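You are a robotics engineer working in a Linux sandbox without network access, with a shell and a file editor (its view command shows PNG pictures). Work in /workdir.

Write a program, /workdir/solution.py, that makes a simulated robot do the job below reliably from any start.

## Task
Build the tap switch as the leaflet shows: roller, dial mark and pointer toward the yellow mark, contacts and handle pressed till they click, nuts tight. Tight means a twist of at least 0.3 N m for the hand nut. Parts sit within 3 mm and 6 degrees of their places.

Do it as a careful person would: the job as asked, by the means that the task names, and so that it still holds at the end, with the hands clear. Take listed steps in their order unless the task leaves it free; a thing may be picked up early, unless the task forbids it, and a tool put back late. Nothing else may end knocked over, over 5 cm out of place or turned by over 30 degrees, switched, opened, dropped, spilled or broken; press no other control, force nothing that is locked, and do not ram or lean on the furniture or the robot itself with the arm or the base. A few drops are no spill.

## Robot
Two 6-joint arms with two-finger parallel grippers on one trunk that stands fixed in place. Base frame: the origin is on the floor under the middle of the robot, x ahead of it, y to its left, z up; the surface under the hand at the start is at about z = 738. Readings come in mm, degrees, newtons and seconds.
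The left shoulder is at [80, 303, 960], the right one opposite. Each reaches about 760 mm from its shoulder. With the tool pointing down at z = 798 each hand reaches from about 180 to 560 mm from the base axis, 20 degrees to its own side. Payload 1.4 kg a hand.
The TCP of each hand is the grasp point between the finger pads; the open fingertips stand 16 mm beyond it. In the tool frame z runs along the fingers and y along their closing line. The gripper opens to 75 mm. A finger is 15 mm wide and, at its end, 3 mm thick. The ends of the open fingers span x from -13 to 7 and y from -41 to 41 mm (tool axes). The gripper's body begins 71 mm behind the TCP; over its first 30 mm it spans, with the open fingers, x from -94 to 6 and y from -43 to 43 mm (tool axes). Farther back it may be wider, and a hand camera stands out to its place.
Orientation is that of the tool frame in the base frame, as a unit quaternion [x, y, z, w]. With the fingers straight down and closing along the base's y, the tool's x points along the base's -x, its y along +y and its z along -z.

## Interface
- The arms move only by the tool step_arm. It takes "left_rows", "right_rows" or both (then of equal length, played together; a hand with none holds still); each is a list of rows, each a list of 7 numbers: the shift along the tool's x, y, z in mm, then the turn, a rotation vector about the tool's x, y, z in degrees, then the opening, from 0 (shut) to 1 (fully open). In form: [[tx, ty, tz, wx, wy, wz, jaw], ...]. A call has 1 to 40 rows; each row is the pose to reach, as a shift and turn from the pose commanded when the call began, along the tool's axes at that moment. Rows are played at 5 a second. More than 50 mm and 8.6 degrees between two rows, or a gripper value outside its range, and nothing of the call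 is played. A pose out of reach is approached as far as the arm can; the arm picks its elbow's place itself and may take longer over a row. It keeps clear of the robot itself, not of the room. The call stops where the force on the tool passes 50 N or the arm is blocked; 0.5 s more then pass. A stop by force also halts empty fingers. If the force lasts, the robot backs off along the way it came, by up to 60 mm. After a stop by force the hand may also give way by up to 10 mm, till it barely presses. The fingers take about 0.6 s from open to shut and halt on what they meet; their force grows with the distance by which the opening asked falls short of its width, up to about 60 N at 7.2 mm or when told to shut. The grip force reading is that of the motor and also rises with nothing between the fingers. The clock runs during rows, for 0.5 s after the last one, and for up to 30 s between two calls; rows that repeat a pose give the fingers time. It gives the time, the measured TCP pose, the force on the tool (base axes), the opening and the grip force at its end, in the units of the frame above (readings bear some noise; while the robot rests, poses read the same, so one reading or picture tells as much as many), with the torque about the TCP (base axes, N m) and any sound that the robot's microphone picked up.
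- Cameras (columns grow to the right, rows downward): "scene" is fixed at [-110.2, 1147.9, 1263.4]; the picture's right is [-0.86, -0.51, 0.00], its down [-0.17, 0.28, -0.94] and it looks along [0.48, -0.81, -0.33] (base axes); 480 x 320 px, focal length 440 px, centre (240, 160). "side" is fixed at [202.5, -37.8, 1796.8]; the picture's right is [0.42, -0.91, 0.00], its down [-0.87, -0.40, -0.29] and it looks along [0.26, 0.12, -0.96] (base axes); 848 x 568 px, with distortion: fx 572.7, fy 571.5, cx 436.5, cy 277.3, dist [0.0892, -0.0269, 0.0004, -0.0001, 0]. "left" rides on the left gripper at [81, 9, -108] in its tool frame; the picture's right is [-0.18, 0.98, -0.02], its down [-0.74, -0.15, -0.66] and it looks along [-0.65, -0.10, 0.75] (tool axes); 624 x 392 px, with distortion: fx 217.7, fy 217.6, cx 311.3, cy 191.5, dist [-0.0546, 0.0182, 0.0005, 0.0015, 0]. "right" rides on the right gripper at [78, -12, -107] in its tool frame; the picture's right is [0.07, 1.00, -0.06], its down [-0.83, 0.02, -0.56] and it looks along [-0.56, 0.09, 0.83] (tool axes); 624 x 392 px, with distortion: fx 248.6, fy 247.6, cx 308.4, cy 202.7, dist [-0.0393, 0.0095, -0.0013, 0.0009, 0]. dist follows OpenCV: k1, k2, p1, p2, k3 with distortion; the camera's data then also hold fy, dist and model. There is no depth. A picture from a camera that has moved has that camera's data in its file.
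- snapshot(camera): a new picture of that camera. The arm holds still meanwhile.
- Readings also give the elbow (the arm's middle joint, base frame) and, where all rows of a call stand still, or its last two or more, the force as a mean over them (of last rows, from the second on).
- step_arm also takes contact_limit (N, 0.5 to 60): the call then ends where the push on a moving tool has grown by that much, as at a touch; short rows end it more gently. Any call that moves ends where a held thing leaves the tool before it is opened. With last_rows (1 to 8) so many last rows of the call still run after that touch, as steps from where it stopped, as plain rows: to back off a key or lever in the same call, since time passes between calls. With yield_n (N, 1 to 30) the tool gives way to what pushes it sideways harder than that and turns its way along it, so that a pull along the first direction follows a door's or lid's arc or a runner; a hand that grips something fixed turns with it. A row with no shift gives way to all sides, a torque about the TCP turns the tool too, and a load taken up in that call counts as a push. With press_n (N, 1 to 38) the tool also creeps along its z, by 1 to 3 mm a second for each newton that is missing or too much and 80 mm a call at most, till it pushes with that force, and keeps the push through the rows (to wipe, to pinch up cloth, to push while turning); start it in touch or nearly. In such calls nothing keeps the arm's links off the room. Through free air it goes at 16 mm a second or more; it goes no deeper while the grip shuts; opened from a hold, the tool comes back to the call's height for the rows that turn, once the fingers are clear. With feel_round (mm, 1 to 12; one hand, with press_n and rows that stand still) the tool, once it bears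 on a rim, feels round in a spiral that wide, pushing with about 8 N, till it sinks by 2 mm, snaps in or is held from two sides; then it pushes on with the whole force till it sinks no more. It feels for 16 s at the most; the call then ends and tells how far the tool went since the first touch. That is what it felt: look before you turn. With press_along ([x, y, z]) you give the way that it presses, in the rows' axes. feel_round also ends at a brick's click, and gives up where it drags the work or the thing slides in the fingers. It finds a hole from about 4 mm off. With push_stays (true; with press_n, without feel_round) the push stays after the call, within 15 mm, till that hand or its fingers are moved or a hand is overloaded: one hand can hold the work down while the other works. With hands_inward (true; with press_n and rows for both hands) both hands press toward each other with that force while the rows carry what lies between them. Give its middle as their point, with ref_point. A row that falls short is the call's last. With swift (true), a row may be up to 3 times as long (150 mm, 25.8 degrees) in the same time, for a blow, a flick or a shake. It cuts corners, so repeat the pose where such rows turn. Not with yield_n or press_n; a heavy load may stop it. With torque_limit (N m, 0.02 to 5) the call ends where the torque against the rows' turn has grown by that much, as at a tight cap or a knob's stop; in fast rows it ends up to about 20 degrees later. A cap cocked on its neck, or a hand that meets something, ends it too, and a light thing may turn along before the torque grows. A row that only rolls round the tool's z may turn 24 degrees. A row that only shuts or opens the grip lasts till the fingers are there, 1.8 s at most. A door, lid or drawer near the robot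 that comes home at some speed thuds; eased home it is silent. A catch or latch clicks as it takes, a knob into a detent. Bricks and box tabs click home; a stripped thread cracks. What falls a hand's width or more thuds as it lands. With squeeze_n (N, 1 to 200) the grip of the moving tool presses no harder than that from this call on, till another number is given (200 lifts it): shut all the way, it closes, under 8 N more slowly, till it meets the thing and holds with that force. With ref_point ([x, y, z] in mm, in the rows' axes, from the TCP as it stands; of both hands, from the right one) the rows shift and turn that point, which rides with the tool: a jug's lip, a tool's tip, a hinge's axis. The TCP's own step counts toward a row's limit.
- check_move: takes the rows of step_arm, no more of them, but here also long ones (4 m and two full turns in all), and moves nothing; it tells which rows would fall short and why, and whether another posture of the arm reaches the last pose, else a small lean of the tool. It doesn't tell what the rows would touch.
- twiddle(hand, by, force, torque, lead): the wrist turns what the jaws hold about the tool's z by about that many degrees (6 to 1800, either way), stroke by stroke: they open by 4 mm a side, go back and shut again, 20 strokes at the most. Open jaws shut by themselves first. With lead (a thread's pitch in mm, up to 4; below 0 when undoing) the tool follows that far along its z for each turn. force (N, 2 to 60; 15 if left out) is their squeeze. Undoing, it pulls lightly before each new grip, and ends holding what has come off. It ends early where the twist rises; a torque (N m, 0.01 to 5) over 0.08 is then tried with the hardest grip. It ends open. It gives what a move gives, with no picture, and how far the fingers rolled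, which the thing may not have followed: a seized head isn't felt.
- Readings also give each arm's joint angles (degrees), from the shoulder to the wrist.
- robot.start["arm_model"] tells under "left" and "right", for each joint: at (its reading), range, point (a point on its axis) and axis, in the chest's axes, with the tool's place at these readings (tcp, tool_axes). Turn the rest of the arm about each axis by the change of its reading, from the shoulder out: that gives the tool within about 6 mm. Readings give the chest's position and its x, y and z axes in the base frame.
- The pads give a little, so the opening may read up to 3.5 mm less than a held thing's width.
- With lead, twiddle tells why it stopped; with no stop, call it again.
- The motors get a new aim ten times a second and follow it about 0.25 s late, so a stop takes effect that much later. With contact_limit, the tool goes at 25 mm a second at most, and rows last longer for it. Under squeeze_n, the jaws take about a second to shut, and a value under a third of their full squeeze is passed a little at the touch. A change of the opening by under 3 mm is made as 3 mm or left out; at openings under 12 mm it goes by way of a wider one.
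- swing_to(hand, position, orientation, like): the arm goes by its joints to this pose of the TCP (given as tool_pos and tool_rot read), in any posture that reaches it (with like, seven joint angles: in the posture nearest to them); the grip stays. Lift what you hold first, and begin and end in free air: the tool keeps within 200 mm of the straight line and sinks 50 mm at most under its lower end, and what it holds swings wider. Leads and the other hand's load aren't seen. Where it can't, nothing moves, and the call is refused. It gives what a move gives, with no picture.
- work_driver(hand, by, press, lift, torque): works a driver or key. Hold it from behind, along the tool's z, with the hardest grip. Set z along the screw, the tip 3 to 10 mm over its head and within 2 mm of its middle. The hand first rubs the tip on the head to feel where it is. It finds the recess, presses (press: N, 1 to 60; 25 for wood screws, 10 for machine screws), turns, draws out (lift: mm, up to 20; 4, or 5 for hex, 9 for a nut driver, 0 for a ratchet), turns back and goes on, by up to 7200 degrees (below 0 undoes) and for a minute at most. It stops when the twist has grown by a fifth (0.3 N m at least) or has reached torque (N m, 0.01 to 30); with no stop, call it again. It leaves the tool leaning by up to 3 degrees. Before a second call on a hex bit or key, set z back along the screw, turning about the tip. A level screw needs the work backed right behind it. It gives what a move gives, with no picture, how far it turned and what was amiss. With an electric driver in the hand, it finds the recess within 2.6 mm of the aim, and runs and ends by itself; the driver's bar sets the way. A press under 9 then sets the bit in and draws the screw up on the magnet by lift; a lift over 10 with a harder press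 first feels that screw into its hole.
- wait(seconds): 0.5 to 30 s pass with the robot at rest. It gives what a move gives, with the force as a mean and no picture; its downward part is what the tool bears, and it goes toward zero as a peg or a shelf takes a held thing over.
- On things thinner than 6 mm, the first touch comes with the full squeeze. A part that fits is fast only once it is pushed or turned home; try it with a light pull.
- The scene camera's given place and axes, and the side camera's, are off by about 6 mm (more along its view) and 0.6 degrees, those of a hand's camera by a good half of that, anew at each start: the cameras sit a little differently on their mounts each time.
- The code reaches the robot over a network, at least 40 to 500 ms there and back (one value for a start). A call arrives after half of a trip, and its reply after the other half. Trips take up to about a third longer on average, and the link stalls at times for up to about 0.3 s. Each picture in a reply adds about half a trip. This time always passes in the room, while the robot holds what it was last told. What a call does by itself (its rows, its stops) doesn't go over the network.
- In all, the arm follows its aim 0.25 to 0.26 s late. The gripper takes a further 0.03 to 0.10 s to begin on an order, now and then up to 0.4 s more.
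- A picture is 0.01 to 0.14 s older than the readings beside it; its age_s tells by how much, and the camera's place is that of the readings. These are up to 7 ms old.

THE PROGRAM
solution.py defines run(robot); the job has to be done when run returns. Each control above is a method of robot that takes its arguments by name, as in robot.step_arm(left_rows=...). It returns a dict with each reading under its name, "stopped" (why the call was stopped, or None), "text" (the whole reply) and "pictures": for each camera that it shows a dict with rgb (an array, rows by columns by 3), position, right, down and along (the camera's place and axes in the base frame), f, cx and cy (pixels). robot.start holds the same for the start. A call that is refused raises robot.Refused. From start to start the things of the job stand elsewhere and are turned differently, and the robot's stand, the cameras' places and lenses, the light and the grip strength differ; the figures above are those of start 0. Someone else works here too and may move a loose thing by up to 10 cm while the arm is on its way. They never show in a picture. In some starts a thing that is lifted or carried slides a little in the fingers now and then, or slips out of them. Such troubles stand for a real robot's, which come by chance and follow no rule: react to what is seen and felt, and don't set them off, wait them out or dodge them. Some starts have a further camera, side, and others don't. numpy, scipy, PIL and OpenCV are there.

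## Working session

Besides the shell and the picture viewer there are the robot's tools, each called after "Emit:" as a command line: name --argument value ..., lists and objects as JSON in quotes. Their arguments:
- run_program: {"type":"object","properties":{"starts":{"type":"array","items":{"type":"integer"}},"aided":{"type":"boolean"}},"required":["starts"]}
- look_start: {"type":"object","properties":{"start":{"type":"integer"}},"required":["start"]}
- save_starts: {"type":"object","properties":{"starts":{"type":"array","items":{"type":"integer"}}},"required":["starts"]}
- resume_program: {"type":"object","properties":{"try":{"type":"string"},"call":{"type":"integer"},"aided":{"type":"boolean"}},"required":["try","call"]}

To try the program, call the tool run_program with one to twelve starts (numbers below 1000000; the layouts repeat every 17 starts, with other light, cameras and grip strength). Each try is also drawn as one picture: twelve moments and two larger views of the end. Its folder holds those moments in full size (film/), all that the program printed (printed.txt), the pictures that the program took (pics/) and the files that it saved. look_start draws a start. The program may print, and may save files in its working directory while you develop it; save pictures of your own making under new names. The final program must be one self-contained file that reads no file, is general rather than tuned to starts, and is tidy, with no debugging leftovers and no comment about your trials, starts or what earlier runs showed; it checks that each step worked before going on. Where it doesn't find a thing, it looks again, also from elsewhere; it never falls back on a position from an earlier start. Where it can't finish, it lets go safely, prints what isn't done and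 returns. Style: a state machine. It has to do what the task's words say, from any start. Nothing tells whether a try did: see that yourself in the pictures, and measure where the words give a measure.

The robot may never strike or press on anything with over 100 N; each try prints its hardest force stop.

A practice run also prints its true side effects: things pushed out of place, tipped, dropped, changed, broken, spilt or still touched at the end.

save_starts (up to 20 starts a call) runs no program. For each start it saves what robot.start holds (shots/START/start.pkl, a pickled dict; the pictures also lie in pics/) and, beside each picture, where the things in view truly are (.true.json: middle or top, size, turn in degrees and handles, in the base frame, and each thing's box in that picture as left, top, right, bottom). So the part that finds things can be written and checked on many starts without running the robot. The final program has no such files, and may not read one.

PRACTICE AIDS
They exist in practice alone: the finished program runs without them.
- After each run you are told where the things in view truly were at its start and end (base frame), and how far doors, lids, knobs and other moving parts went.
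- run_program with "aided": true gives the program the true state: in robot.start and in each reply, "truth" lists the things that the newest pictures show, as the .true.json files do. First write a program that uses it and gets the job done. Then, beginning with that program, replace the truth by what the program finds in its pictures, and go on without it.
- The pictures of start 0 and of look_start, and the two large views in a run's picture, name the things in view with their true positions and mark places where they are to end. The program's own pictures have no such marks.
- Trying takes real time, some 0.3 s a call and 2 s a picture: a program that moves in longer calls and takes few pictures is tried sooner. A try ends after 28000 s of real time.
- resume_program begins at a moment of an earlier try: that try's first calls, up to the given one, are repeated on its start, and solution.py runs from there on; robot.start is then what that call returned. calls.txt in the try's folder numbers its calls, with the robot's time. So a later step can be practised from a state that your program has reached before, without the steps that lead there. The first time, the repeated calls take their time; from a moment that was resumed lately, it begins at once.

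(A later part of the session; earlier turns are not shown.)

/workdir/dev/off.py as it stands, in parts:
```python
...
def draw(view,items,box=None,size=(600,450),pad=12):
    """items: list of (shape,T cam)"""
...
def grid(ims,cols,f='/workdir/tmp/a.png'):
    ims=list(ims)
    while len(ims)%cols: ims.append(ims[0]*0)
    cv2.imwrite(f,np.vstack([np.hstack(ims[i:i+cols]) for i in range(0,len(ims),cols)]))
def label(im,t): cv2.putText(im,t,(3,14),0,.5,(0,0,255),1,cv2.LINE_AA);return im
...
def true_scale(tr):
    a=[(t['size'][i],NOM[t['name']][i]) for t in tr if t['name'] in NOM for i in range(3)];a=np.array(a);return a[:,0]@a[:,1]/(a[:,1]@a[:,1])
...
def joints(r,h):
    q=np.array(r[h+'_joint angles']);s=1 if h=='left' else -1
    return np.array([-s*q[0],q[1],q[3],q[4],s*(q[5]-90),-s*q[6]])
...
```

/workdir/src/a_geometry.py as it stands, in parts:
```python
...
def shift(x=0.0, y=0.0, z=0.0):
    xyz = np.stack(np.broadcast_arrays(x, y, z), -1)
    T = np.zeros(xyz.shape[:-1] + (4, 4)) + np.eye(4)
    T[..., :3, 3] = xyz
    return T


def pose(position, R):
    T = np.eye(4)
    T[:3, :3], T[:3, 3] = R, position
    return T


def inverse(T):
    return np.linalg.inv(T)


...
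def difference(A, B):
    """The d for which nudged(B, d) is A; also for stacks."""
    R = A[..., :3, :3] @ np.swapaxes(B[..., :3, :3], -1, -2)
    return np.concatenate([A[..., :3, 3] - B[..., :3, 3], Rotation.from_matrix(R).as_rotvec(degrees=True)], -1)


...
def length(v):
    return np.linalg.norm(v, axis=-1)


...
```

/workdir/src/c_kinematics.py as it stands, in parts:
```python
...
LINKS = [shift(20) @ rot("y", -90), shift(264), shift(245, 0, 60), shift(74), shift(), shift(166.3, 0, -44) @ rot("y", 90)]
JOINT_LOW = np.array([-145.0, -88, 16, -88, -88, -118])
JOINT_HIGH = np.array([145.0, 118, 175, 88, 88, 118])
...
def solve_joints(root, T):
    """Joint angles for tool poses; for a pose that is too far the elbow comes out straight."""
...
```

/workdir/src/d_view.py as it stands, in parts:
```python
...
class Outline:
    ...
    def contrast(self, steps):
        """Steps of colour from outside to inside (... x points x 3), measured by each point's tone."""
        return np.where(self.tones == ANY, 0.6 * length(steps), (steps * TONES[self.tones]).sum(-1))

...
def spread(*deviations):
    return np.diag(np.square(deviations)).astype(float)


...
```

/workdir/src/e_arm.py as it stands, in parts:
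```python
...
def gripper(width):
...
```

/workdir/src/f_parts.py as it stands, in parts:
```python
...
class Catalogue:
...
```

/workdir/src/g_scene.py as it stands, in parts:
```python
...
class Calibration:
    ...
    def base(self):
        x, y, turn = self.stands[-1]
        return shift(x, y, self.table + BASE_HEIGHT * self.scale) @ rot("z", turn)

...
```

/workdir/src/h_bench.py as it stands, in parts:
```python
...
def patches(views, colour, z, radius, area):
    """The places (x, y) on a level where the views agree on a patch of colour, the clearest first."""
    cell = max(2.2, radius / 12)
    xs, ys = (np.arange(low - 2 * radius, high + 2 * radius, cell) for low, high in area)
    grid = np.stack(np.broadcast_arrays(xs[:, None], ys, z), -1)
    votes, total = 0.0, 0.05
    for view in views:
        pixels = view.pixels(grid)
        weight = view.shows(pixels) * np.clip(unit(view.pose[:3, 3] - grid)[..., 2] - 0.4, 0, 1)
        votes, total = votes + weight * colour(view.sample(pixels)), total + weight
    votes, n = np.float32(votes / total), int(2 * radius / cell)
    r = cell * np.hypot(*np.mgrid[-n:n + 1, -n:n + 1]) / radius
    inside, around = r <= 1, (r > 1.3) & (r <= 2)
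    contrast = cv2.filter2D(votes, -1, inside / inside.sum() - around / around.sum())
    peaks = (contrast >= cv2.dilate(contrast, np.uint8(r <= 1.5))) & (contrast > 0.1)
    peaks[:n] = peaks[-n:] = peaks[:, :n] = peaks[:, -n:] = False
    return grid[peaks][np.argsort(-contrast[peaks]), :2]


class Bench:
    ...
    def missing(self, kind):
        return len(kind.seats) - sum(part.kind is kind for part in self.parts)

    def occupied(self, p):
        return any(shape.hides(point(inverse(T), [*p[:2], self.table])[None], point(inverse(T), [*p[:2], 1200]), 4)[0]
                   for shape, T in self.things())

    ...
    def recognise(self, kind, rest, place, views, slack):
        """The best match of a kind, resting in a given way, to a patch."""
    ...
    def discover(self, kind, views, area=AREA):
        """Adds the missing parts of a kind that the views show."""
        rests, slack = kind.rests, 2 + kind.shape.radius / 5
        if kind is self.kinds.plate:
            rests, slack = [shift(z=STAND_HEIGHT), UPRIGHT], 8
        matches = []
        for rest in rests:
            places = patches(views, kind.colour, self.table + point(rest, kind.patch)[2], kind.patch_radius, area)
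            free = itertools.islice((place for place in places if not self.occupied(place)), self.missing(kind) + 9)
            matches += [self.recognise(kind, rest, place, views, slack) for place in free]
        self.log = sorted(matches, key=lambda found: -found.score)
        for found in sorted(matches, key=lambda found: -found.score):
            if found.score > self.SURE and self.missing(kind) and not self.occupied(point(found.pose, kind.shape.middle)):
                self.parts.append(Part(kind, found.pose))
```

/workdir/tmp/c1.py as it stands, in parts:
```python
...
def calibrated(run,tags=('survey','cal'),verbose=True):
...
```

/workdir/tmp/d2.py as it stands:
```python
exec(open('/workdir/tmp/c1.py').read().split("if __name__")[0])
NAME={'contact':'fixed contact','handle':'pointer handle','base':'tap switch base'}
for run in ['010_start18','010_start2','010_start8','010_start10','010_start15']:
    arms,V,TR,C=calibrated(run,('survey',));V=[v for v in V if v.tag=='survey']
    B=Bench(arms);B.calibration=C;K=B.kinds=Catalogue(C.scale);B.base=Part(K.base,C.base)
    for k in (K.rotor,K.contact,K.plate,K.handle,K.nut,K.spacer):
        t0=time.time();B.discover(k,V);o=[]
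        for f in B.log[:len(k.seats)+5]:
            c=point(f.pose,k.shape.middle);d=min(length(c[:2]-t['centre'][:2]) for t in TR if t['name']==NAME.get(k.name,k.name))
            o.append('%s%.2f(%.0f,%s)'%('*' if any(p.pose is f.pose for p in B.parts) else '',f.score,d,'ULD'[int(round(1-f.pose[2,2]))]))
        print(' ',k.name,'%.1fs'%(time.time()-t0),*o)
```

```bash
cd /workdir && cat > tmp/c3.py <<'E'
exec(open('/workdir/tmp/c1.py').read().split("if __name__")[0])
for run in ('010_start2','010_start15','010_start8','010_start10','010_start18'):
  arms,V,TR,C=calibrated(run)
  S,log=pickle.load(open(f'/workdir/runs/{run}/log.pkl','rb'));log=[l for l in log if l[0]!='eye']
  sh=Catalogue(C.scale).base.shape;q0=0
  for i,(v,(tag,h,pic,q,rd,w,tr)) in enumerate(zip(V,log)):
    f=fit(v,sh,C.base,spread(20,20,20,4,4,4),(),20,(6,4,2.5,1.5))
    if f.score>.6 and f.share>.5 and (q[2]<40 or length(difference(f.pose,C.base)[:2])>5):
        tcp=v.pose@inverse(v.arm.eye)
        print(i,v.tag[:3],h[0],'%.2f'%(f.share),difference(f.pose,C.base).round(1),'tcp',difference(C.base@inverse(f.pose)@tcp,tcp)[:3].round(1),'rnd',difference(v.rounding,np.eye(4)).round(1),q.round(0),[t['centre'] for t in tr if 'base' in t['name']])
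E
python3 tmp/c3.py; cat dev/exp6.py; grep -n "" runs/010_start2/calls.txt | sed -n '28,44p' | cut -c1-260
```

```text
010_start2 26 22 scale 1.024 1.012 table -2.4 [-11.83  -6.71   0.25] t 2.1
0 sur l 1.00 [ 4.  -4.6 -4.2 -0.4  0.6 -0.4] tcp [-9.6  1.2  5. ] rnd [-0.3  0.  -0.2  0.   0.   0.1] [16.  5. 95. 80.  0. 16.] [[539.0, -63.0, 781.0]]
3 sur l 0.56 [ 1.2 -0.2 -1.8  0.1 -0.1 -0. ] tcp [-0.9  0.5  1.6] rnd [-0.3  0.1 -0.4  0.1 -0.1 -0.1] [-23.  50.  34.  73.  10. -21.] [[539.0, -63.0, 781.0]]
9 cal l 0.98 [ 0.4  1.2  0.1 -0.1  0.   0.1] tcp [-0.4 -1.2 -0.1] rnd [-0.1 -0.1 -0.1  0.   0.   0. ] [-54.  61.  29.  77.  21.  71.] [[539.0, -63.0, 781.0]]
11 cal l 0.96 [ 2.4  1.2  1.2 -0.1 -0.3 -0. ] tcp [-1.8 -1.5 -1. ] rnd [ 0.4 -0.2  0.  -0.  -0.   0. ] [-29.  63.  32.  63. -10. -29.] [[539.0, -63.0, 781.0]]
16 sur r 0.77 [16.9 -2.6  1.5 -0.3 -1.3 -0.6] tcp [-11.7   1.4  -1.3] rnd [ 0.1 -0.5 -0.3  0.1  0.  -0. ] [23. 51. 33. 74. -9. 21.] [[539.0, -63.0, 781.0]]
24 cal r 0.93 [17.2 -3.   3.1 -0.2 -1.3 -0.4] tcp [-14.7   2.2  -1.5] rnd [-0.   0.1 -0.2 -0.  -0.   0. ] [ 39.  65.  28.  76. -22.   9.] [[539.0, -63.0, 781.0]]
010_start15 26 24 scale 0.971 0.968 table -1.4 [-8.67 -0.47  0.19] t 1.9
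3 sur l 1.00 [ 3.4 -2.7  0.3  0.2 -0.6 -0.4] tcp [-2.3  3.1 -0.4] rnd [-0.1 -0.3 -0.1  0.  -0.1  0. ] [-23.  50.  33.  74.   9. -21.] [[567.0, -27.0, 790.0]]
7 cal l 1.00 [ 5.3 -4.5  4.4  0.3 -0.6 -0.7] tcp [-5.2  5.2 -5. ] rnd [ 0.1 -0.2 -0.4  0.1  0.   0. ] [ -9.  64.  30.  75. -34. -78.] [[567.0, -27.0, 790.0]]
9 cal l 0.97 [-1.8 -0.2 -0.4  0.1 -0.   0.1] tcp [1.9 0.6 0.5] rnd [ 0.8 -0.1 -0.2 -0.   0.1  0.1] [-43.  61.  36.  69.  32. -94.] [[567.0, -27.0, 790.0]]
12 cal l 1.00 [ 0.4  0.6  0.6  0.3 -0.  -0.1] tcp [-0.4  0.1 -0.8] rnd [ 0.3  0.1  0.3  0.1  0.1 -0.1] [-43.  54.  35.  74.   9.  64.] [[567.0, -27.0, 790.0]]
16 sur r 0.86 [ 2.3 -0.  -0.1  0.2 -0.3  0. ] tcp [-1.4  0.9  0.6] rnd [-0.1 -0.1 -0.1 -0.  -0.  -0. ] [23. 51. 31. 75. -9. 21.] [[567.0, -27.0, 790.0]]
22 cal r 0.95 [ 0.9  0.   0.8 -0.4 -0.1  0.1] tcp [-0.8 -1.  -1.4] rnd [-0.  -0.  -0.3 -0.1 -0.1 -0. ] [  9.  65.  33.  77.  29. 100.] [[567.0, -27.0, 790.0]]
24 cal r 0.98 [-0.2 -1.5  0.5 -0.2  0.2 -0.1] tcp [-0.3  1.  -0.7] rnd [-0.4  0.2 -0.3  0.  -0.  -0. ] [ 44.  61.  36.  72. -22. -66.] [[567.0, -27.0, 790.0]]
010_start8 26 24 scale 0.933 0.933 table -0.6 [-0.99  0.91  0.08] t 1.8
0 sur l 0.85 [ 3.9 -3.6 -4.4 -0.7  0.4  0. ] tcp [-5.6  0.8  6.1] rnd [ 0.4  0.   0.2  0.1  0.1 -0. ] [16.  5. 95. 80.  0. 15.] [[551.0, 75.0, 782.0]]
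3 sur l 0.84 [ 0.8  0.1 -0.5  0.1 -0.2  0. ] tcp [0.1 0.2 0.5] rnd [-0.4  0.2 -0.4  0.  -0.1  0. ] [-23.  50.  33.  74.   9. -21.] [[551.0, 75.0, 782.0]]
14 sur r 0.57 [ 2.   5.7 -3.5  0.   0.1  0.4] tcp [-5.9 -4.6  3.5] rnd [-0.2  0.1 -0.4 -0.   0.   0. ] [-12.  20.  76.  69.   3. -12.] [[551.0, 75.0, 782.0]]
16 sur r 0.76 [ 0.9 -0.3 -0.7 -0.  -0.  -0. ] tcp [-0.7  0.2  0.7] rnd [-0.6  0.1 -0.3 -0.  -0.   0. ] [23. 52. 31. 75. -9. 21.] [[551.0, 75.0, 782.0]]
010_start10 26 23 scale 1.074 1.075 table -3.4 [ 1.53 -9.25 -0.7 ] t 1.8
1 sur l 1.00 [ 2.7 -4.5 -2.7 -0.3  0.3 -0.5] tcp [-7.4  1.6  3.5] rnd [-0.2 -0.1 -0.  -0.  -0.1  0.1] [12. 20. 77. 69. -3. 12.] [[652.0, -41.0, 793.0]]
3 sur l 1.00 [ 0.7  1.  -0.   0.3  0.2  0.1] tcp [-1.1  0.4 -1.2] rnd [-0.3  0.2 -0.1  0.  -0.1 -0. ] [-23.  50.  33.  74.   9. -21.] [[652.0, -41.0, 793.0]]
6 cal l 0.86 [-0.2  0.7  1.   0.1 -0.1  0.1] tcp [ 0.3 -0.4 -0.9] rnd [ 0.1  0.2 -0.5 -0.  -0.  -0.1] [-48.  63.  31.  65.  29.  98.] [[652.0, -41.0, 793.0]]
9 cal l 0.95 [-0.1  0.4  0.1 -0.1 -0.2 -0.1] tcp [ 0.5 -0.8  0.2] rnd [ 0.1 -0.4 -0.2  0.  -0.1  0.1] [-26.  61.  38.  46.  -6. -22.] [[652.0, -41.0, 793.0]]
14 sur r 1.00 [ 4.5  4.5 -4.1  0.2 -0.2  0.2] tcp [-4.8 -2.9  6.2] rnd [ 0.5 -0.   0.2 -0.   0.1  0. ] [-12.  20.  76.  70.   3. -11.] [[652.0, -41.0, 793.0]]
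16 sur r 1.00 [ 0.4 -0.4 -0.5 -0.1  0.2  0. ] tcp [-1.   0.3  0.1] rnd [-0.2  0.  -0.3 -0.   0.  -0. ] [23. 50. 33. 73. -9. 21.] [[652.0, -41.0, 793.0]]
21 cal r 0.92 [ 0.2  1.4 -0.6  0.2 -0.1  0.2] tcp [-0.1 -0.7  0.9] rnd [-0.3  0.3 -0.7 -0.   0.   0.1] [22. 62. 31. 57.  4. -7.] [[652.0, -41.0, 793.0]]
24 cal r 0.90 [ 0.3 -0.3  0.   0.1  0.2 -0.1] tcp [-0.9  0.4 -0.2] rnd [ 0.  -0.  -0.4  0.   0.   0. ] [12. 59. 28. 73. 15. 92.] [[652.0, -41.0, 793.0]]
010_start18 26 24 scale 0.973 0.969 table -4.0 [0.98 0.69 0.56] t 1.7
3 sur l 0.75 [ 0.9  1.  -0.2  0.2 -0.1  0.1] tcp [-0.4 -0.2 -0.2] rnd [ 0.  -0.2  0.2 -0.  -0.   0. ] [-23.  50.  34.  73.   9. -21.] [[540.0, -12.0, 793.0]]
11 cal l 0.99 [-0.9 -0.5  0.4 -0.1 -0.1 -0. ] tcp [ 1.3  0.2 -0.3] rnd [ 0.1 -0.3  0.2  0.   0.  -0. ] [-23.  61.  32.  72. -12. -54.] [[540.0, -12.0, 793.0]]
14 sur r 0.96 [ 2.8  5.3 -3.6  0.1 -0.2  0.3] tcp [-3.8 -4.2  4.8] rnd [ 0.1 -0.1  0.3  0.1  0.  -0. ] [-12.  20.  76.  69.   3. -12.] [[540.0, -12.0, 793.0]]
16 sur r 0.51 [ 0.7 -0.5 -0.5 -0.2 -0.  -0.1] tcp [-0.5 -0.1  0.2] rnd [ 0.1 -0.4  0.1  0.1  0.   0. ] [23. 50. 33. 74. -9. 21.] [[540.0, -12.0, 793.0]]
24 cal r 0.88 [-0.5  0.8  0.6  0.1  0.2 -0. ] tcp [ 0.1 -0.6 -0.5] rnd [-0.4 -0.1  0.  -0.1  0.1  0.1] [15. 62. 33. 74. 22. 65.] [[540.0, -12.0, 793.0]]
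import pickle
def run(robot):
    log=[];arms=[Arm(robot,h) for h in HANDS];table=738
    b=[t for t in robot.start['truth'] if 'base' in t['name']][0];c=np.array(b['centre']);c[2]=b['foot_top_z'][0]+27
    def go(a,T):
        q0=a.joints;q,m=a.solve(T)
        if m<0: print('unreachable',T[:3,3]);return False
        n=int(abs(q-q0).max()/7)+2
        a.follow([*a.forward(np.linspace(q0,q,n)[1:],a.errors),T,T]);return True
    def snap(a,tag,r0):
        r=robot.snapshot(camera=a.hand);log.append((tag,a.hand,r['pictures'][a.hand],a.joints,a.reading,a.width,r['truth']))
    park=lambda a:shift(230,a.side*480,960)@rot('z',a.side*45)@DOWN
    for a in arms: a.swing(park(a))
    for a in arms:
        go(a,shift(330,a.side*300,900)@rot('y',10)@DOWN);print(a.find_eye(table));snap(a,'eye',0);a.jaw=75
        for x,y,z,t in((300,380,1000,0),(430,380,1000,15),(560,360,980,25),(540,110,980,25),(430,130,1000,15),(300,130,1000,0)):
            if go(a,shift(x,a.side*y,z)@rot('y',-t)@DOWN): snap(a,'survey',0)
        Ts=np.array([rot('z',y)@rot('y',-t)@rot('x',s)@DOWN@shift(*(-a.eye[:3,3]-d*np.array([-.27,0,.96]))) for y in range(0,360,15) for t in(-30,-15,0,15,30) for s in(-20,0,20) for d in(260,320)])
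        Ts=shift(*c)@Ts;q,m=a.solve(Ts);ok=(m>10)&(Ts[:,2,3]>c[2]+125)&(Ts[:,1,3]*a.side>-200)&(Ts[:,0,3]>240)&(Ts[:,0,3]<600);Ts,q=Ts[ok],q[ok];ch=[a.joints];print(len(q))
        for i in range(7):
            j=np.argmax(np.min([length((q-x)*[1,1,1,2,2,.5]) for x in ch],0));ch.append(q[j]);go(a,Ts[j]);snap(a,'cal',0)
        go(a,park(a))
    pickle.dump((robot.start,log),open('log.pkl','wb'))
28:28 49.2 s snapshot
29:29 52.2 s step_arm
30:30 52.3 s snapshot
31:31 55.3 s step_arm
32:32 55.4 s snapshot
33:33 60.4 s step_arm
34:34 62.8 s step_arm
35:35 64.1 s step_arm
36:36 64.2 s snapshot
37:37 64.5 s snapshot
38:38 66.3 s step_arm
39:39 66.4 s snapshot
40:40 68.2 s step_arm
41:41 68.3 s snapshot
42:42 70.5 s step_arm
43:43 70.6 s snapshot
44:44 73.8 s step_arm
```

```bash
cd /workdir && cat > tmp/c4.py <<'E'
exec(open('/workdir/tmp/c1.py').read().split("if __name__")[0])
arms,V,TR,C=calibrated('010_start2');sh=Catalogue(C.scale).base.shape
grid([label(draw(V[i],[(sh,C.base),(gripper(75),V[i].pose@inverse(V[i].arm.eye))],box=(0,0,624,392),size=(780,490)),str(i)) for i in (16,17,24,23)],2)
E
python3 tmp/c4.py
```

```text
010_start2 26 22 scale 1.024 1.012 table -2.4 [-11.83  -6.71   0.25] t 2.3
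```

View /workdir/tmp/a.png

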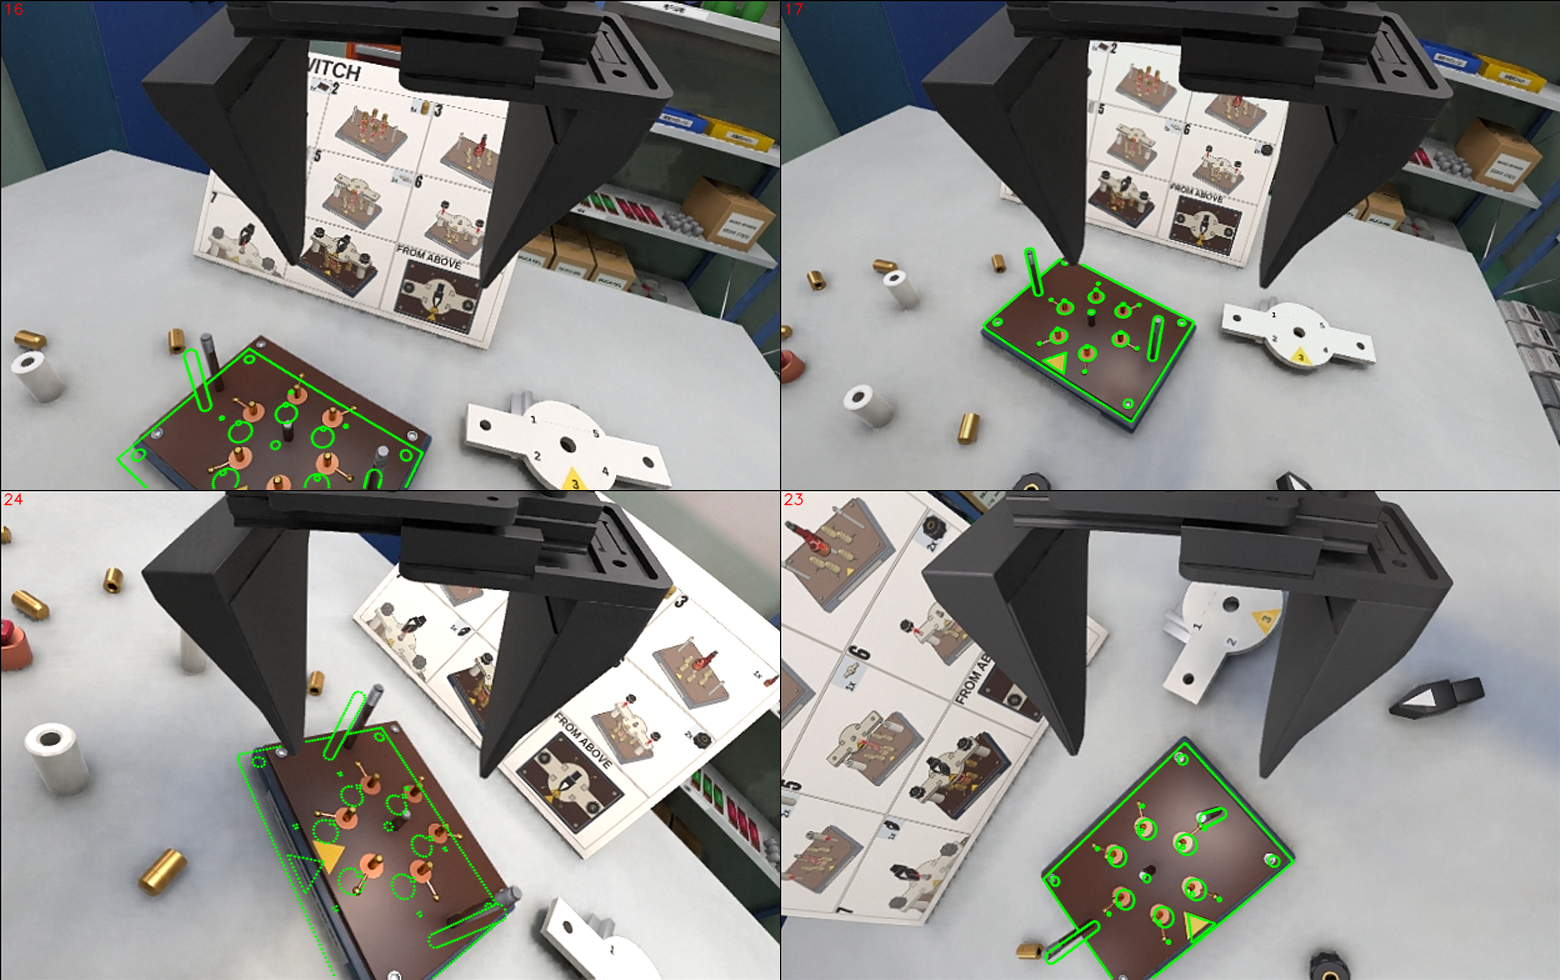

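```bash
cd /workdir && cat > tmp/c5.py <<'E'
exec(open('/workdir/tmp/c1.py').read().split("if __name__")[0])
D={}
for run in ('010_start2','010_start15','010_start8','010_start10','010_start18'):
  arms,V,TR,C=calibrated(run,verbose=False);s=true_scale(TR);b=[t for t in TR if 'base' in t['name']][0]
  B=shift(*b['centre'][:2],b['foot_top_z'][0]+27.5*s)@rot('z',b['yaw'])
  S,log=pickle.load(open(f'/workdir/runs/{run}/log.pkl','rb'));log=[l for l in log if l[0]!='eye']
  sh=Catalogue(s).base.shape
  for i,(v,(tag,h,pic,q,rd,w,tr)) in enumerate(zip(V,log)):
    f=fit(v,sh,C.base,spread(20,20,20,4,4,4),(),20,(6,4,2.5,1.5))
    if f.score>.6 and f.share>.5 and length(v.pose[:3,3]-B[:3,3])<430:
        tcp=B@inverse(f.pose)@v.pose@inverse(v.arm.eye);D.setdefault((run,h),[]).append((q,rd,tcp))
        if (run[9:],h) in(('2','right'),('15','left')): print(i,h[0],difference(tcp,rd).round(1),q.round(0),(solve_joints(v.arm.mount,tcp)-q).round(1),rd[:3,3].round(0))
pickle.dump(D,open('tmp/err.pkl','wb'))
E
python3 tmp/c5.py
```

```text
16 r [-13.6  -7.8 -13.4  -4.9   5.    2.7] [23. 51. 33. 74. -9. 21.] [ 0.6  5.1 -7.4  8.3 -1.7 -2.9] [ 540. -109.  977.]
17 r [ 0.6 -9.3 -5.7 -4.8  3.9  2.4] [25. 28. 65. 74. -6. 24.] [-0.   5.4 -6.9  6.7 -2.2 -2.9] [ 429. -130. 1000.]
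19 r [12.8 -9.9 -8.2 -7.5  2.1  1.7] [ 50.  21. 106.  33. -30. -95.] [-1.7  3.9 -3.7  4.2 -2.1 -5. ] [420. -57. 922.]
20 r [ -0.6   4.1 -16.5  -3.4   2.8   1.7] [  4.  18. 110.  28.  26. 106.] [ 1.3  3.2 -3.2  3.8 -2.9 -1.7] [ 479. -156.  929.]
21 r [ 1.4 -1.5 -8.1 -3.   2.9  2. ] [   7.   35.   75.   61.   35. -105.] [ 0.6  4.6 -6.9  6.7 -2.4 -2. ] [ 519. -186.  919.]
22 r [  5.1 -13.9 -10.4  -6.4   3.7   1.9] [ 38.  36.  82.  44. -31.  88.] [-1.   4.6 -6.3  6.3 -1.9 -4.2] [476. -33. 883.]
23 r [-7.   3.5 -9.3 -2.   3.3  2.4] [-0. 51. 55. 70. 35. 66.] [ 1.   3.8 -5.7  6.3 -2.  -1.8] [ 534. -174.  929.]
24 r [-11.4 -13.8  -7.3  -6.2   4.3   2.8] [ 39.  65.  28.  76. -22.   9.] [  0.4   8.2 -13.8  11.8  -1.7  -2.9] [490. -24. 888.]
25 r [  3.3  -7.6 -13.6  -5.4   2.8   1.5] [ 24.  10. 113.  23.   8. -42.] [ 0.1  4.2 -3.9  4.8 -2.4 -3.2] [ 438. -135.  919.]
3 l [-3.9 13.4 -9.8  0.6  4.1  1. ] [-23.  50.  33.  74.   9. -21.] [ 1.5  4.3 -6.6  6.2 -1.1  0.2] [540. 110. 980.]
6 l [  7.9  15.6 -11.1   3.4   1.8   0.7] [-55.  41.  72.  49.  31.  90.] [ 1.7  1.7 -0.8  2.3  0.2  1.2] [449. -40. 930.]
7 l [-3.6 11.7 -9.5 -0.2  4.6  1.4] [ -9.  64.  30.  75. -34. -78.] [ 1.4  3.5 -4.7  5.5 -1.  -0.2] [562.  87. 932.]
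8 l [-0.  11.3 -9.6  1.2  3.9  0.7] [-22.  33.  77.  44. -25.  72.] [ 1.4  3.  -3.9  5.3 -0.6  0.6] [517.  80. 931.]
9 l [  4.6  15.9 -11.4   2.4   2.5   0.5] [-43.  61.  36.  69.  32. -94.] [ 1.5  3.4 -4.7  4.1 -0.2  1.2] [505. -50. 891.]
10 l [  1.6  11.1 -12.7   2.    3.1   0.3] [-36.  26.  87.  32.   8. -42.] [ 1.3  2.2 -1.9  3.3 -0.7  0.8] [461.   8. 936.]
11 l [ 3.2  6.2 -7.5  0.3  4.   0.6] [-12.  38.  77.  44. -29. -98.] [ 0.8  3.5 -5.2  5.6 -0.5  0.2] [533.  80. 934.]
12 l [  2.2  16.6 -11.1   2.2   3.1   0.8] [-43.  54.  35.  74.   9.  64.] [ 1.7  3.1 -3.9  4.6 -0.6  0.7] [494. -10. 952.]
```

```bash
cd /workdir
python3 - <<'E'
p='/workdir/src/c_kinematics.py';s=open(p).read()
s=s.replace("JOINT_LOW = np.array([-145.0, -88, 16, -88, -88, -118])","JOINT_LOW = np.array([-145.0, -88, 42, -88, -88, -118])  # with a straighter elbow the readings are unreliable")
open(p,'w').write(s)
p='/workdir/src/h_bench.py';s=open(p).read()
s=s.replace("    return grid[peaks][np.argsort(-contrast[peaks]), :2]","    return sorted(zip(grid[peaks][:, :2], contrast[peaks]), key=lambda patch: -patch[1])")
s=s.replace('''            free = itertools.islice((place for place in places if not self.occupied(place)), self.missing(kind) + 9)
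            matches += [self.recognise(kind, rest, place, views, slack) for place in free]
''','''            for place, contrast in itertools.islice((p for p in places if not self.occupied(p[0])), self.missing(kind) + 9):
                matches.append(self.recognise(kind, rest, place, views, slack));matches[-1].c=contrast
''')
open(p,'w').write(s)
p='/workdir/tmp/d2.py';s=open(p).read()
s=s.replace("%s%.2f(","%s%.2f/%.2f(").replace("f.score,d","f.score,f.c,d").replace("+5]","+3]")
open(p,'w').write(s)
p='/workdir/tmp/c1.py';s=open(p).read()
s=s.replace("b=[t for t in TR if 'base' in t['name']][0]\n","b=[t for t in TR if 'base' in t['name']][0];V=[v for v in V if v.joints[2]>40]\n",1)
open(p,'w').write(s)
E
python3 tmp/d2.py
```

```text
010_start18 10 8 scale 0.972 0.969 table -7.0 [4.25 0.11 0.56] t 0.8
  rotor 5.2s *0.74/0.64(4,U) 0.33/0.64(26,L) 0.28/0.64(27,L) 0.24/0.52(125,L)
  contact 2.7s *0.96/0.66(3,L) *0.96/0.61(4,L) 0.96/0.62(4,L) 0.96/0.60(3,L) *0.96/0.52(6,L) *0.96/0.58(5,L) 0.96/0.62(5,L) 0.96/0.56(6,L) *0.94/0.55(5,L)
  dial plate 4.0s *0.93/0.86(5,U) 0.89/0.46(5,U) 0.31/0.23(388,U) 0.23/0.25(255,U)
  handle 5.0s *0.86/0.43(3,U) 0.53/0.42(3,L) 0.48/0.20(359,L) 0.45/0.42(11,L)
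  hand nut 2.0s *0.86/0.50(3,U) *0.85/0.57(5,U) 0.49/0.49(2,L) 0.43/0.42(2,L) 0.31/0.45(272,L)
  spacer 2.2s *0.81/0.83(4,U) *0.76/0.82(6,U) 0.44/0.41(145,L) 0.41/0.31(154,L) 0.38/0.28(164,L)
010_start2 10 9 scale 1.037 1.012 table -6.5 [-3.53 -7.59  0.25] t 0.8
  rotor 5.6s *0.72/0.70(6,U) 0.27/0.70(18,L) 0.27/0.70(18,L) 0.22/0.47(146,L)
  contact 2.7s *0.92/0.57(4,L) *0.91/0.62(8,L) 0.91/0.60(5,L) *0.90/0.45(5,L) *0.89/0.58(6,L) *0.86/0.57(6,L) *0.85/0.49(2,L) 0.47/0.45(8,U) 0.41/0.57(5,U)
  dial plate 4.3s *0.93/0.78(14,U) 0.89/0.49(13,U) 0.28/0.13(348,U) 0.25/0.13(266,U)
  handle 4.9s *0.89/0.58(16,U) 0.57/0.28(180,L) 0.55/0.58(15,L) 0.53/0.28(186,L)
  hand nut 2.2s *0.90/0.65(6,U) *0.87/0.66(12,U) 0.46/0.63(12,L) 0.38/0.60(7,L) 0.21/0.48(359,L)
  spacer 2.3s *0.74/0.71(4,U) *0.71/0.78(6,U) 0.45/0.21(245,L) 0.44/0.23(211,L) 0.43/0.24(212,L)
010_start8 10 8 scale 0.927 0.933 table -0.5 [-1.09  1.06  0.23] t 0.7
  rotor 5.0s *0.71/0.70(3,U) 0.29/0.69(17,L) 0.26/0.31(350,L) 0.25/0.31(319,L)
  contact 2.6s *0.96/0.63(5,L) 0.96/0.69(5,L) *0.96/0.69(3,L) 0.96/0.66(3,L) *0.93/0.72(2,L) 0.93/0.68(2,L) *0.92/0.57(4,L) *0.92/0.61(1,L) 0.92/0.60(2,L)
  dial plate 4.1s *0.93/0.83(2,U) 0.92/0.28(2,U) 0.30/0.25(339,U) 0.27/0.23(340,U)
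  handle 4.8s *0.72/0.58(3,U) 0.65/0.60(5,L) 0.62/0.31(131,L) 0.53/0.31(137,L)
  hand nut 2.1s *0.88/0.56(4,U) *0.87/0.52(4,U) 0.51/0.52(7,L) 0.48/0.48(5,L) 0.34/0.42(341,L)
  spacer 2.3s *0.80/0.61(4,U) *0.76/0.70(2,U) 0.43/0.35(342,L) 0.42/0.41(342,L) 0.38/0.36(258,L)
010_start10 10 7 scale 1.070 1.075 table -3.3 [ 2.52 -9.6  -0.82] t 0.8
  rotor 5.6s *0.73/0.61(8,U) 0.37/0.61(27,L) 0.25/0.61(22,L) 0.20/0.38(64,U)
  contact 2.5s *0.94/0.61(8,L) 0.94/0.63(8,L) *0.93/0.57(10,L) 0.93/0.60(11,L) *0.92/0.59(9,L) *0.92/0.59(8,L) *0.90/0.47(10,L) *0.90/0.53(9,L) 0.47/0.43(8,U)
  dial plate 3.3s *0.68/0.66(11,U) 0.63/0.43(11,U) 0.23/0.20(242,U) 0.22/0.11(329,U)
  handle 4.2s *0.88/0.63(13,U) 0.60/0.35(151,L) 0.57/0.27(483,L) 0.56/0.27(481,L)
  hand nut 1.9s *0.89/0.62(8,U) *0.88/0.62(8,U) 0.47/0.28(286,L) 0.43/0.57(7,L) 0.41/0.57(13,L)
  spacer 1.1s *0.63/0.80(10,U) *0.58/0.68(8,U) 0.56/0.42(243,L) 0.52/0.42(242,L) 0.51/0.45(242,L)
010_start15 10 9 scale 0.973 0.968 table -5.2 [-5.99  0.21  0.18] t 0.7
  rotor 5.4s *0.69/0.61(8,U) 0.30/0.62(19,L) 0.29/0.32(470,L) 0.26/0.62(19,L)
  contact 2.6s *0.93/0.62(6,L) 0.93/0.64(6,L) *0.92/0.67(9,L) *0.92/0.61(7,L) *0.90/0.62(6,L) *0.87/0.67(7,L) *0.86/0.65(9,L) 0.45/0.59(12,U) 0.38/0.35(69,L)
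  dial plate 4.4s *0.94/0.86(5,U) 0.93/0.43(6,U) 0.26/0.11(244,U) 0.25/0.30(284,U)
  handle 4.9s *0.87/0.55(8,U) 0.55/0.31(225,L) 0.53/0.31(227,L) 0.49/0.55(7,L)
  hand nut 2.1s *0.94/0.62(8,U) *0.84/0.67(6,U) 0.56/0.57(11,L) 0.52/0.59(7,L) 0.36/0.37(419,L)
  spacer 2.2s *0.84/0.87(8,U) *0.82/0.87(8,U) 0.42/0.34(358,L) 0.40/0.30(371,L) 0.39/0.30(318,L)
```

```bash
cd /workdir && python3 tmp/c1.py
```

```text
010_start18 10 8 scale 0.972 0.969 table -7.0 [4.25 0.11 0.56] t 0.7
    [-5.74  2.2  -0.24  0.13 -0.94  0.13  0.03  1.81 -0.08 -1.68  0.64 -2.82  1.25  0.04 -2.43  0.03 -0.13 -0.03]
    [ 5.74 -2.2  -1.42 -0.11 -1.14 -0.33 -0.08  1.73  0.12  0.66  0.22  1.84  1.05 -0.02 -0.79 -0.04 -0.11  0.02]
010_start18 22 20 scale 0.970 0.969 table -5.4 [1.9  0.51 0.54] t 1.5
    [-5.98  1.86 -0.03  0.05 -1.09 -0.09 -0.02  1.96 -0.32 -1.33  0.8  -3.    1.22  0.61 -0.91  0.1  -0.15 -0.06]
    [ 5.98 -1.86 -2.56 -0.04 -1.26 -0.06 -0.02  1.59  0.47  0.52  0.19  2.04  0.91 -0.45 -0.47 -0.12 -0.13  0.04]
010_start2 10 9 scale 1.037 1.012 table -6.5 [-3.53 -7.59  0.25] t 0.8
    [-1.61  6.95  3.77 -0.16 -1.06  0.13  0.03  1.86  0.07  1.44 -0.8  -2.87  1.11  0.06 -0.08 -0.1  -0.05 -0.03]
    [ 1.61 -6.95  2.14 -0.03 -0.82 -0.1  -0.03  2.53 -0.59  3.92 -1.85 -3.09  0.86 -0.06 -4.25 -0.13 -0.16 -0.03]
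010_start2 21 19 scale 1.019 1.012 table -1.8 [-13.72  -7.29   0.04] t 1.6
    [-1.89  1.55  2.44  0.19 -1.13 -0.01 -0.    1.68  0.49  1.56 -0.82 -2.86  1.86  0.57 -1.65  0.05 -0.05 -0.06]
    [ 1.9  -1.55  0.82 -0.12 -1.26 -0.08 -0.02  1.9   0.29  4.09 -1.69 -2.92  1.97 -0.27  0.51 -0.09 -0.12 -0.02]
010_start8 10 8 scale 0.927 0.933 table -0.5 [-1.09  1.06  0.23] t 0.7
    [ 0.42 -1.05 -0.52 -0.01 -1.19  0.02  0.01  1.58 -0.11  0.75  1.39 -2.27  1.19 -0.01 -1.49  0.   -0.13 -0.02]
    [-0.42  1.05  0.26  0.04 -1.11 -0.01 -0.    1.37  0.07 -0.   -0.17 -0.17  1.    0.01 -0.01  0.04 -0.02 -0.  ]
010_start8 24 22 scale 0.932 0.933 table -1.4 [-0.67  1.26  0.12] t 1.6
    [ 1.14  0.65 -1.63 -0.1  -1.3  -0.12 -0.03  1.52  0.22  0.46  1.33 -2.24  0.94  0.47 -1.03 -0.01 -0.09 -0.05]
    [-1.14 -0.65  1.84  0.02 -1.11  0.17  0.04  1.79 -0.08 -0.22 -0.25  0.    0.71  0.01  0.45 -0.1   0.14 -0.  ]
010_start10 10 7 scale 1.070 1.075 table -3.3 [ 2.52 -9.6  -0.82] t 0.7
    [-1.19  1.65 -2.77  0.19 -1.23  0.31  0.08  1.43 -0.07 -0.9  -2.64 -4.3   1.03  0.02 -0.95  0.01 -0.11 -0.04]
    [ 1.19 -1.65  1.83 -0.02 -0.75 -0.34 -0.09  1.58  0.05  0.79 -1.16 -1.68  1.   -0.01 -1.01 -0.    0.05 -0.02]
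010_start10 20 17 scale 1.075 1.075 table -4.6 [  2.16 -10.02  -0.78] t 1.4
    [-1.88  3.71 -0.08  0.23 -1.17  0.08  0.02  1.84 -0.06 -1.21 -2.59 -4.46  0.88 -0.03  0.39  0.15 -0.13 -0.04]
    [ 1.89 -3.71 -0.14 -0.03 -0.63 -0.14 -0.03  1.6  -0.46  1.34 -1.09 -1.56  0.8  -0.29  1.85 -0.06 -0.14 -0.  ]
010_start15 10 9 scale 0.973 0.968 table -5.2 [-5.99  0.21  0.18] t 0.7
    [ 2.07  4.41 -2.55 -0.01 -1.07  0.59  0.15  1.72  0.02  2.93 -0.79 -0.45  0.99  0.03 -1.55  0.05 -0.12 -0.01]
    [-2.07 -4.41  1.54 -0.01 -0.9  -0.54 -0.13  1.86  0.07  1.41  1.34  1.95  1.38 -0.07 -0.34  0.11 -0.12  0.02]
010_start15 19 18 scale 0.970 0.968 table -3.0 [-9.23  0.11  0.23] t 1.4
    [ 1.35  3.46 -1.94 -0.03 -1.42  0.33  0.08  2.28 -0.24  3.06 -0.62 -0.7   1.95  0.24 -0.45  0.17 -0.15 -0.02]
    [-1.35 -3.46 -0.29 -0.19 -0.99 -0.36 -0.09  1.92 -0.27  1.88  1.33  2.02  1.71 -0.5  -0.85  0.01 -0.1   0.04]
```

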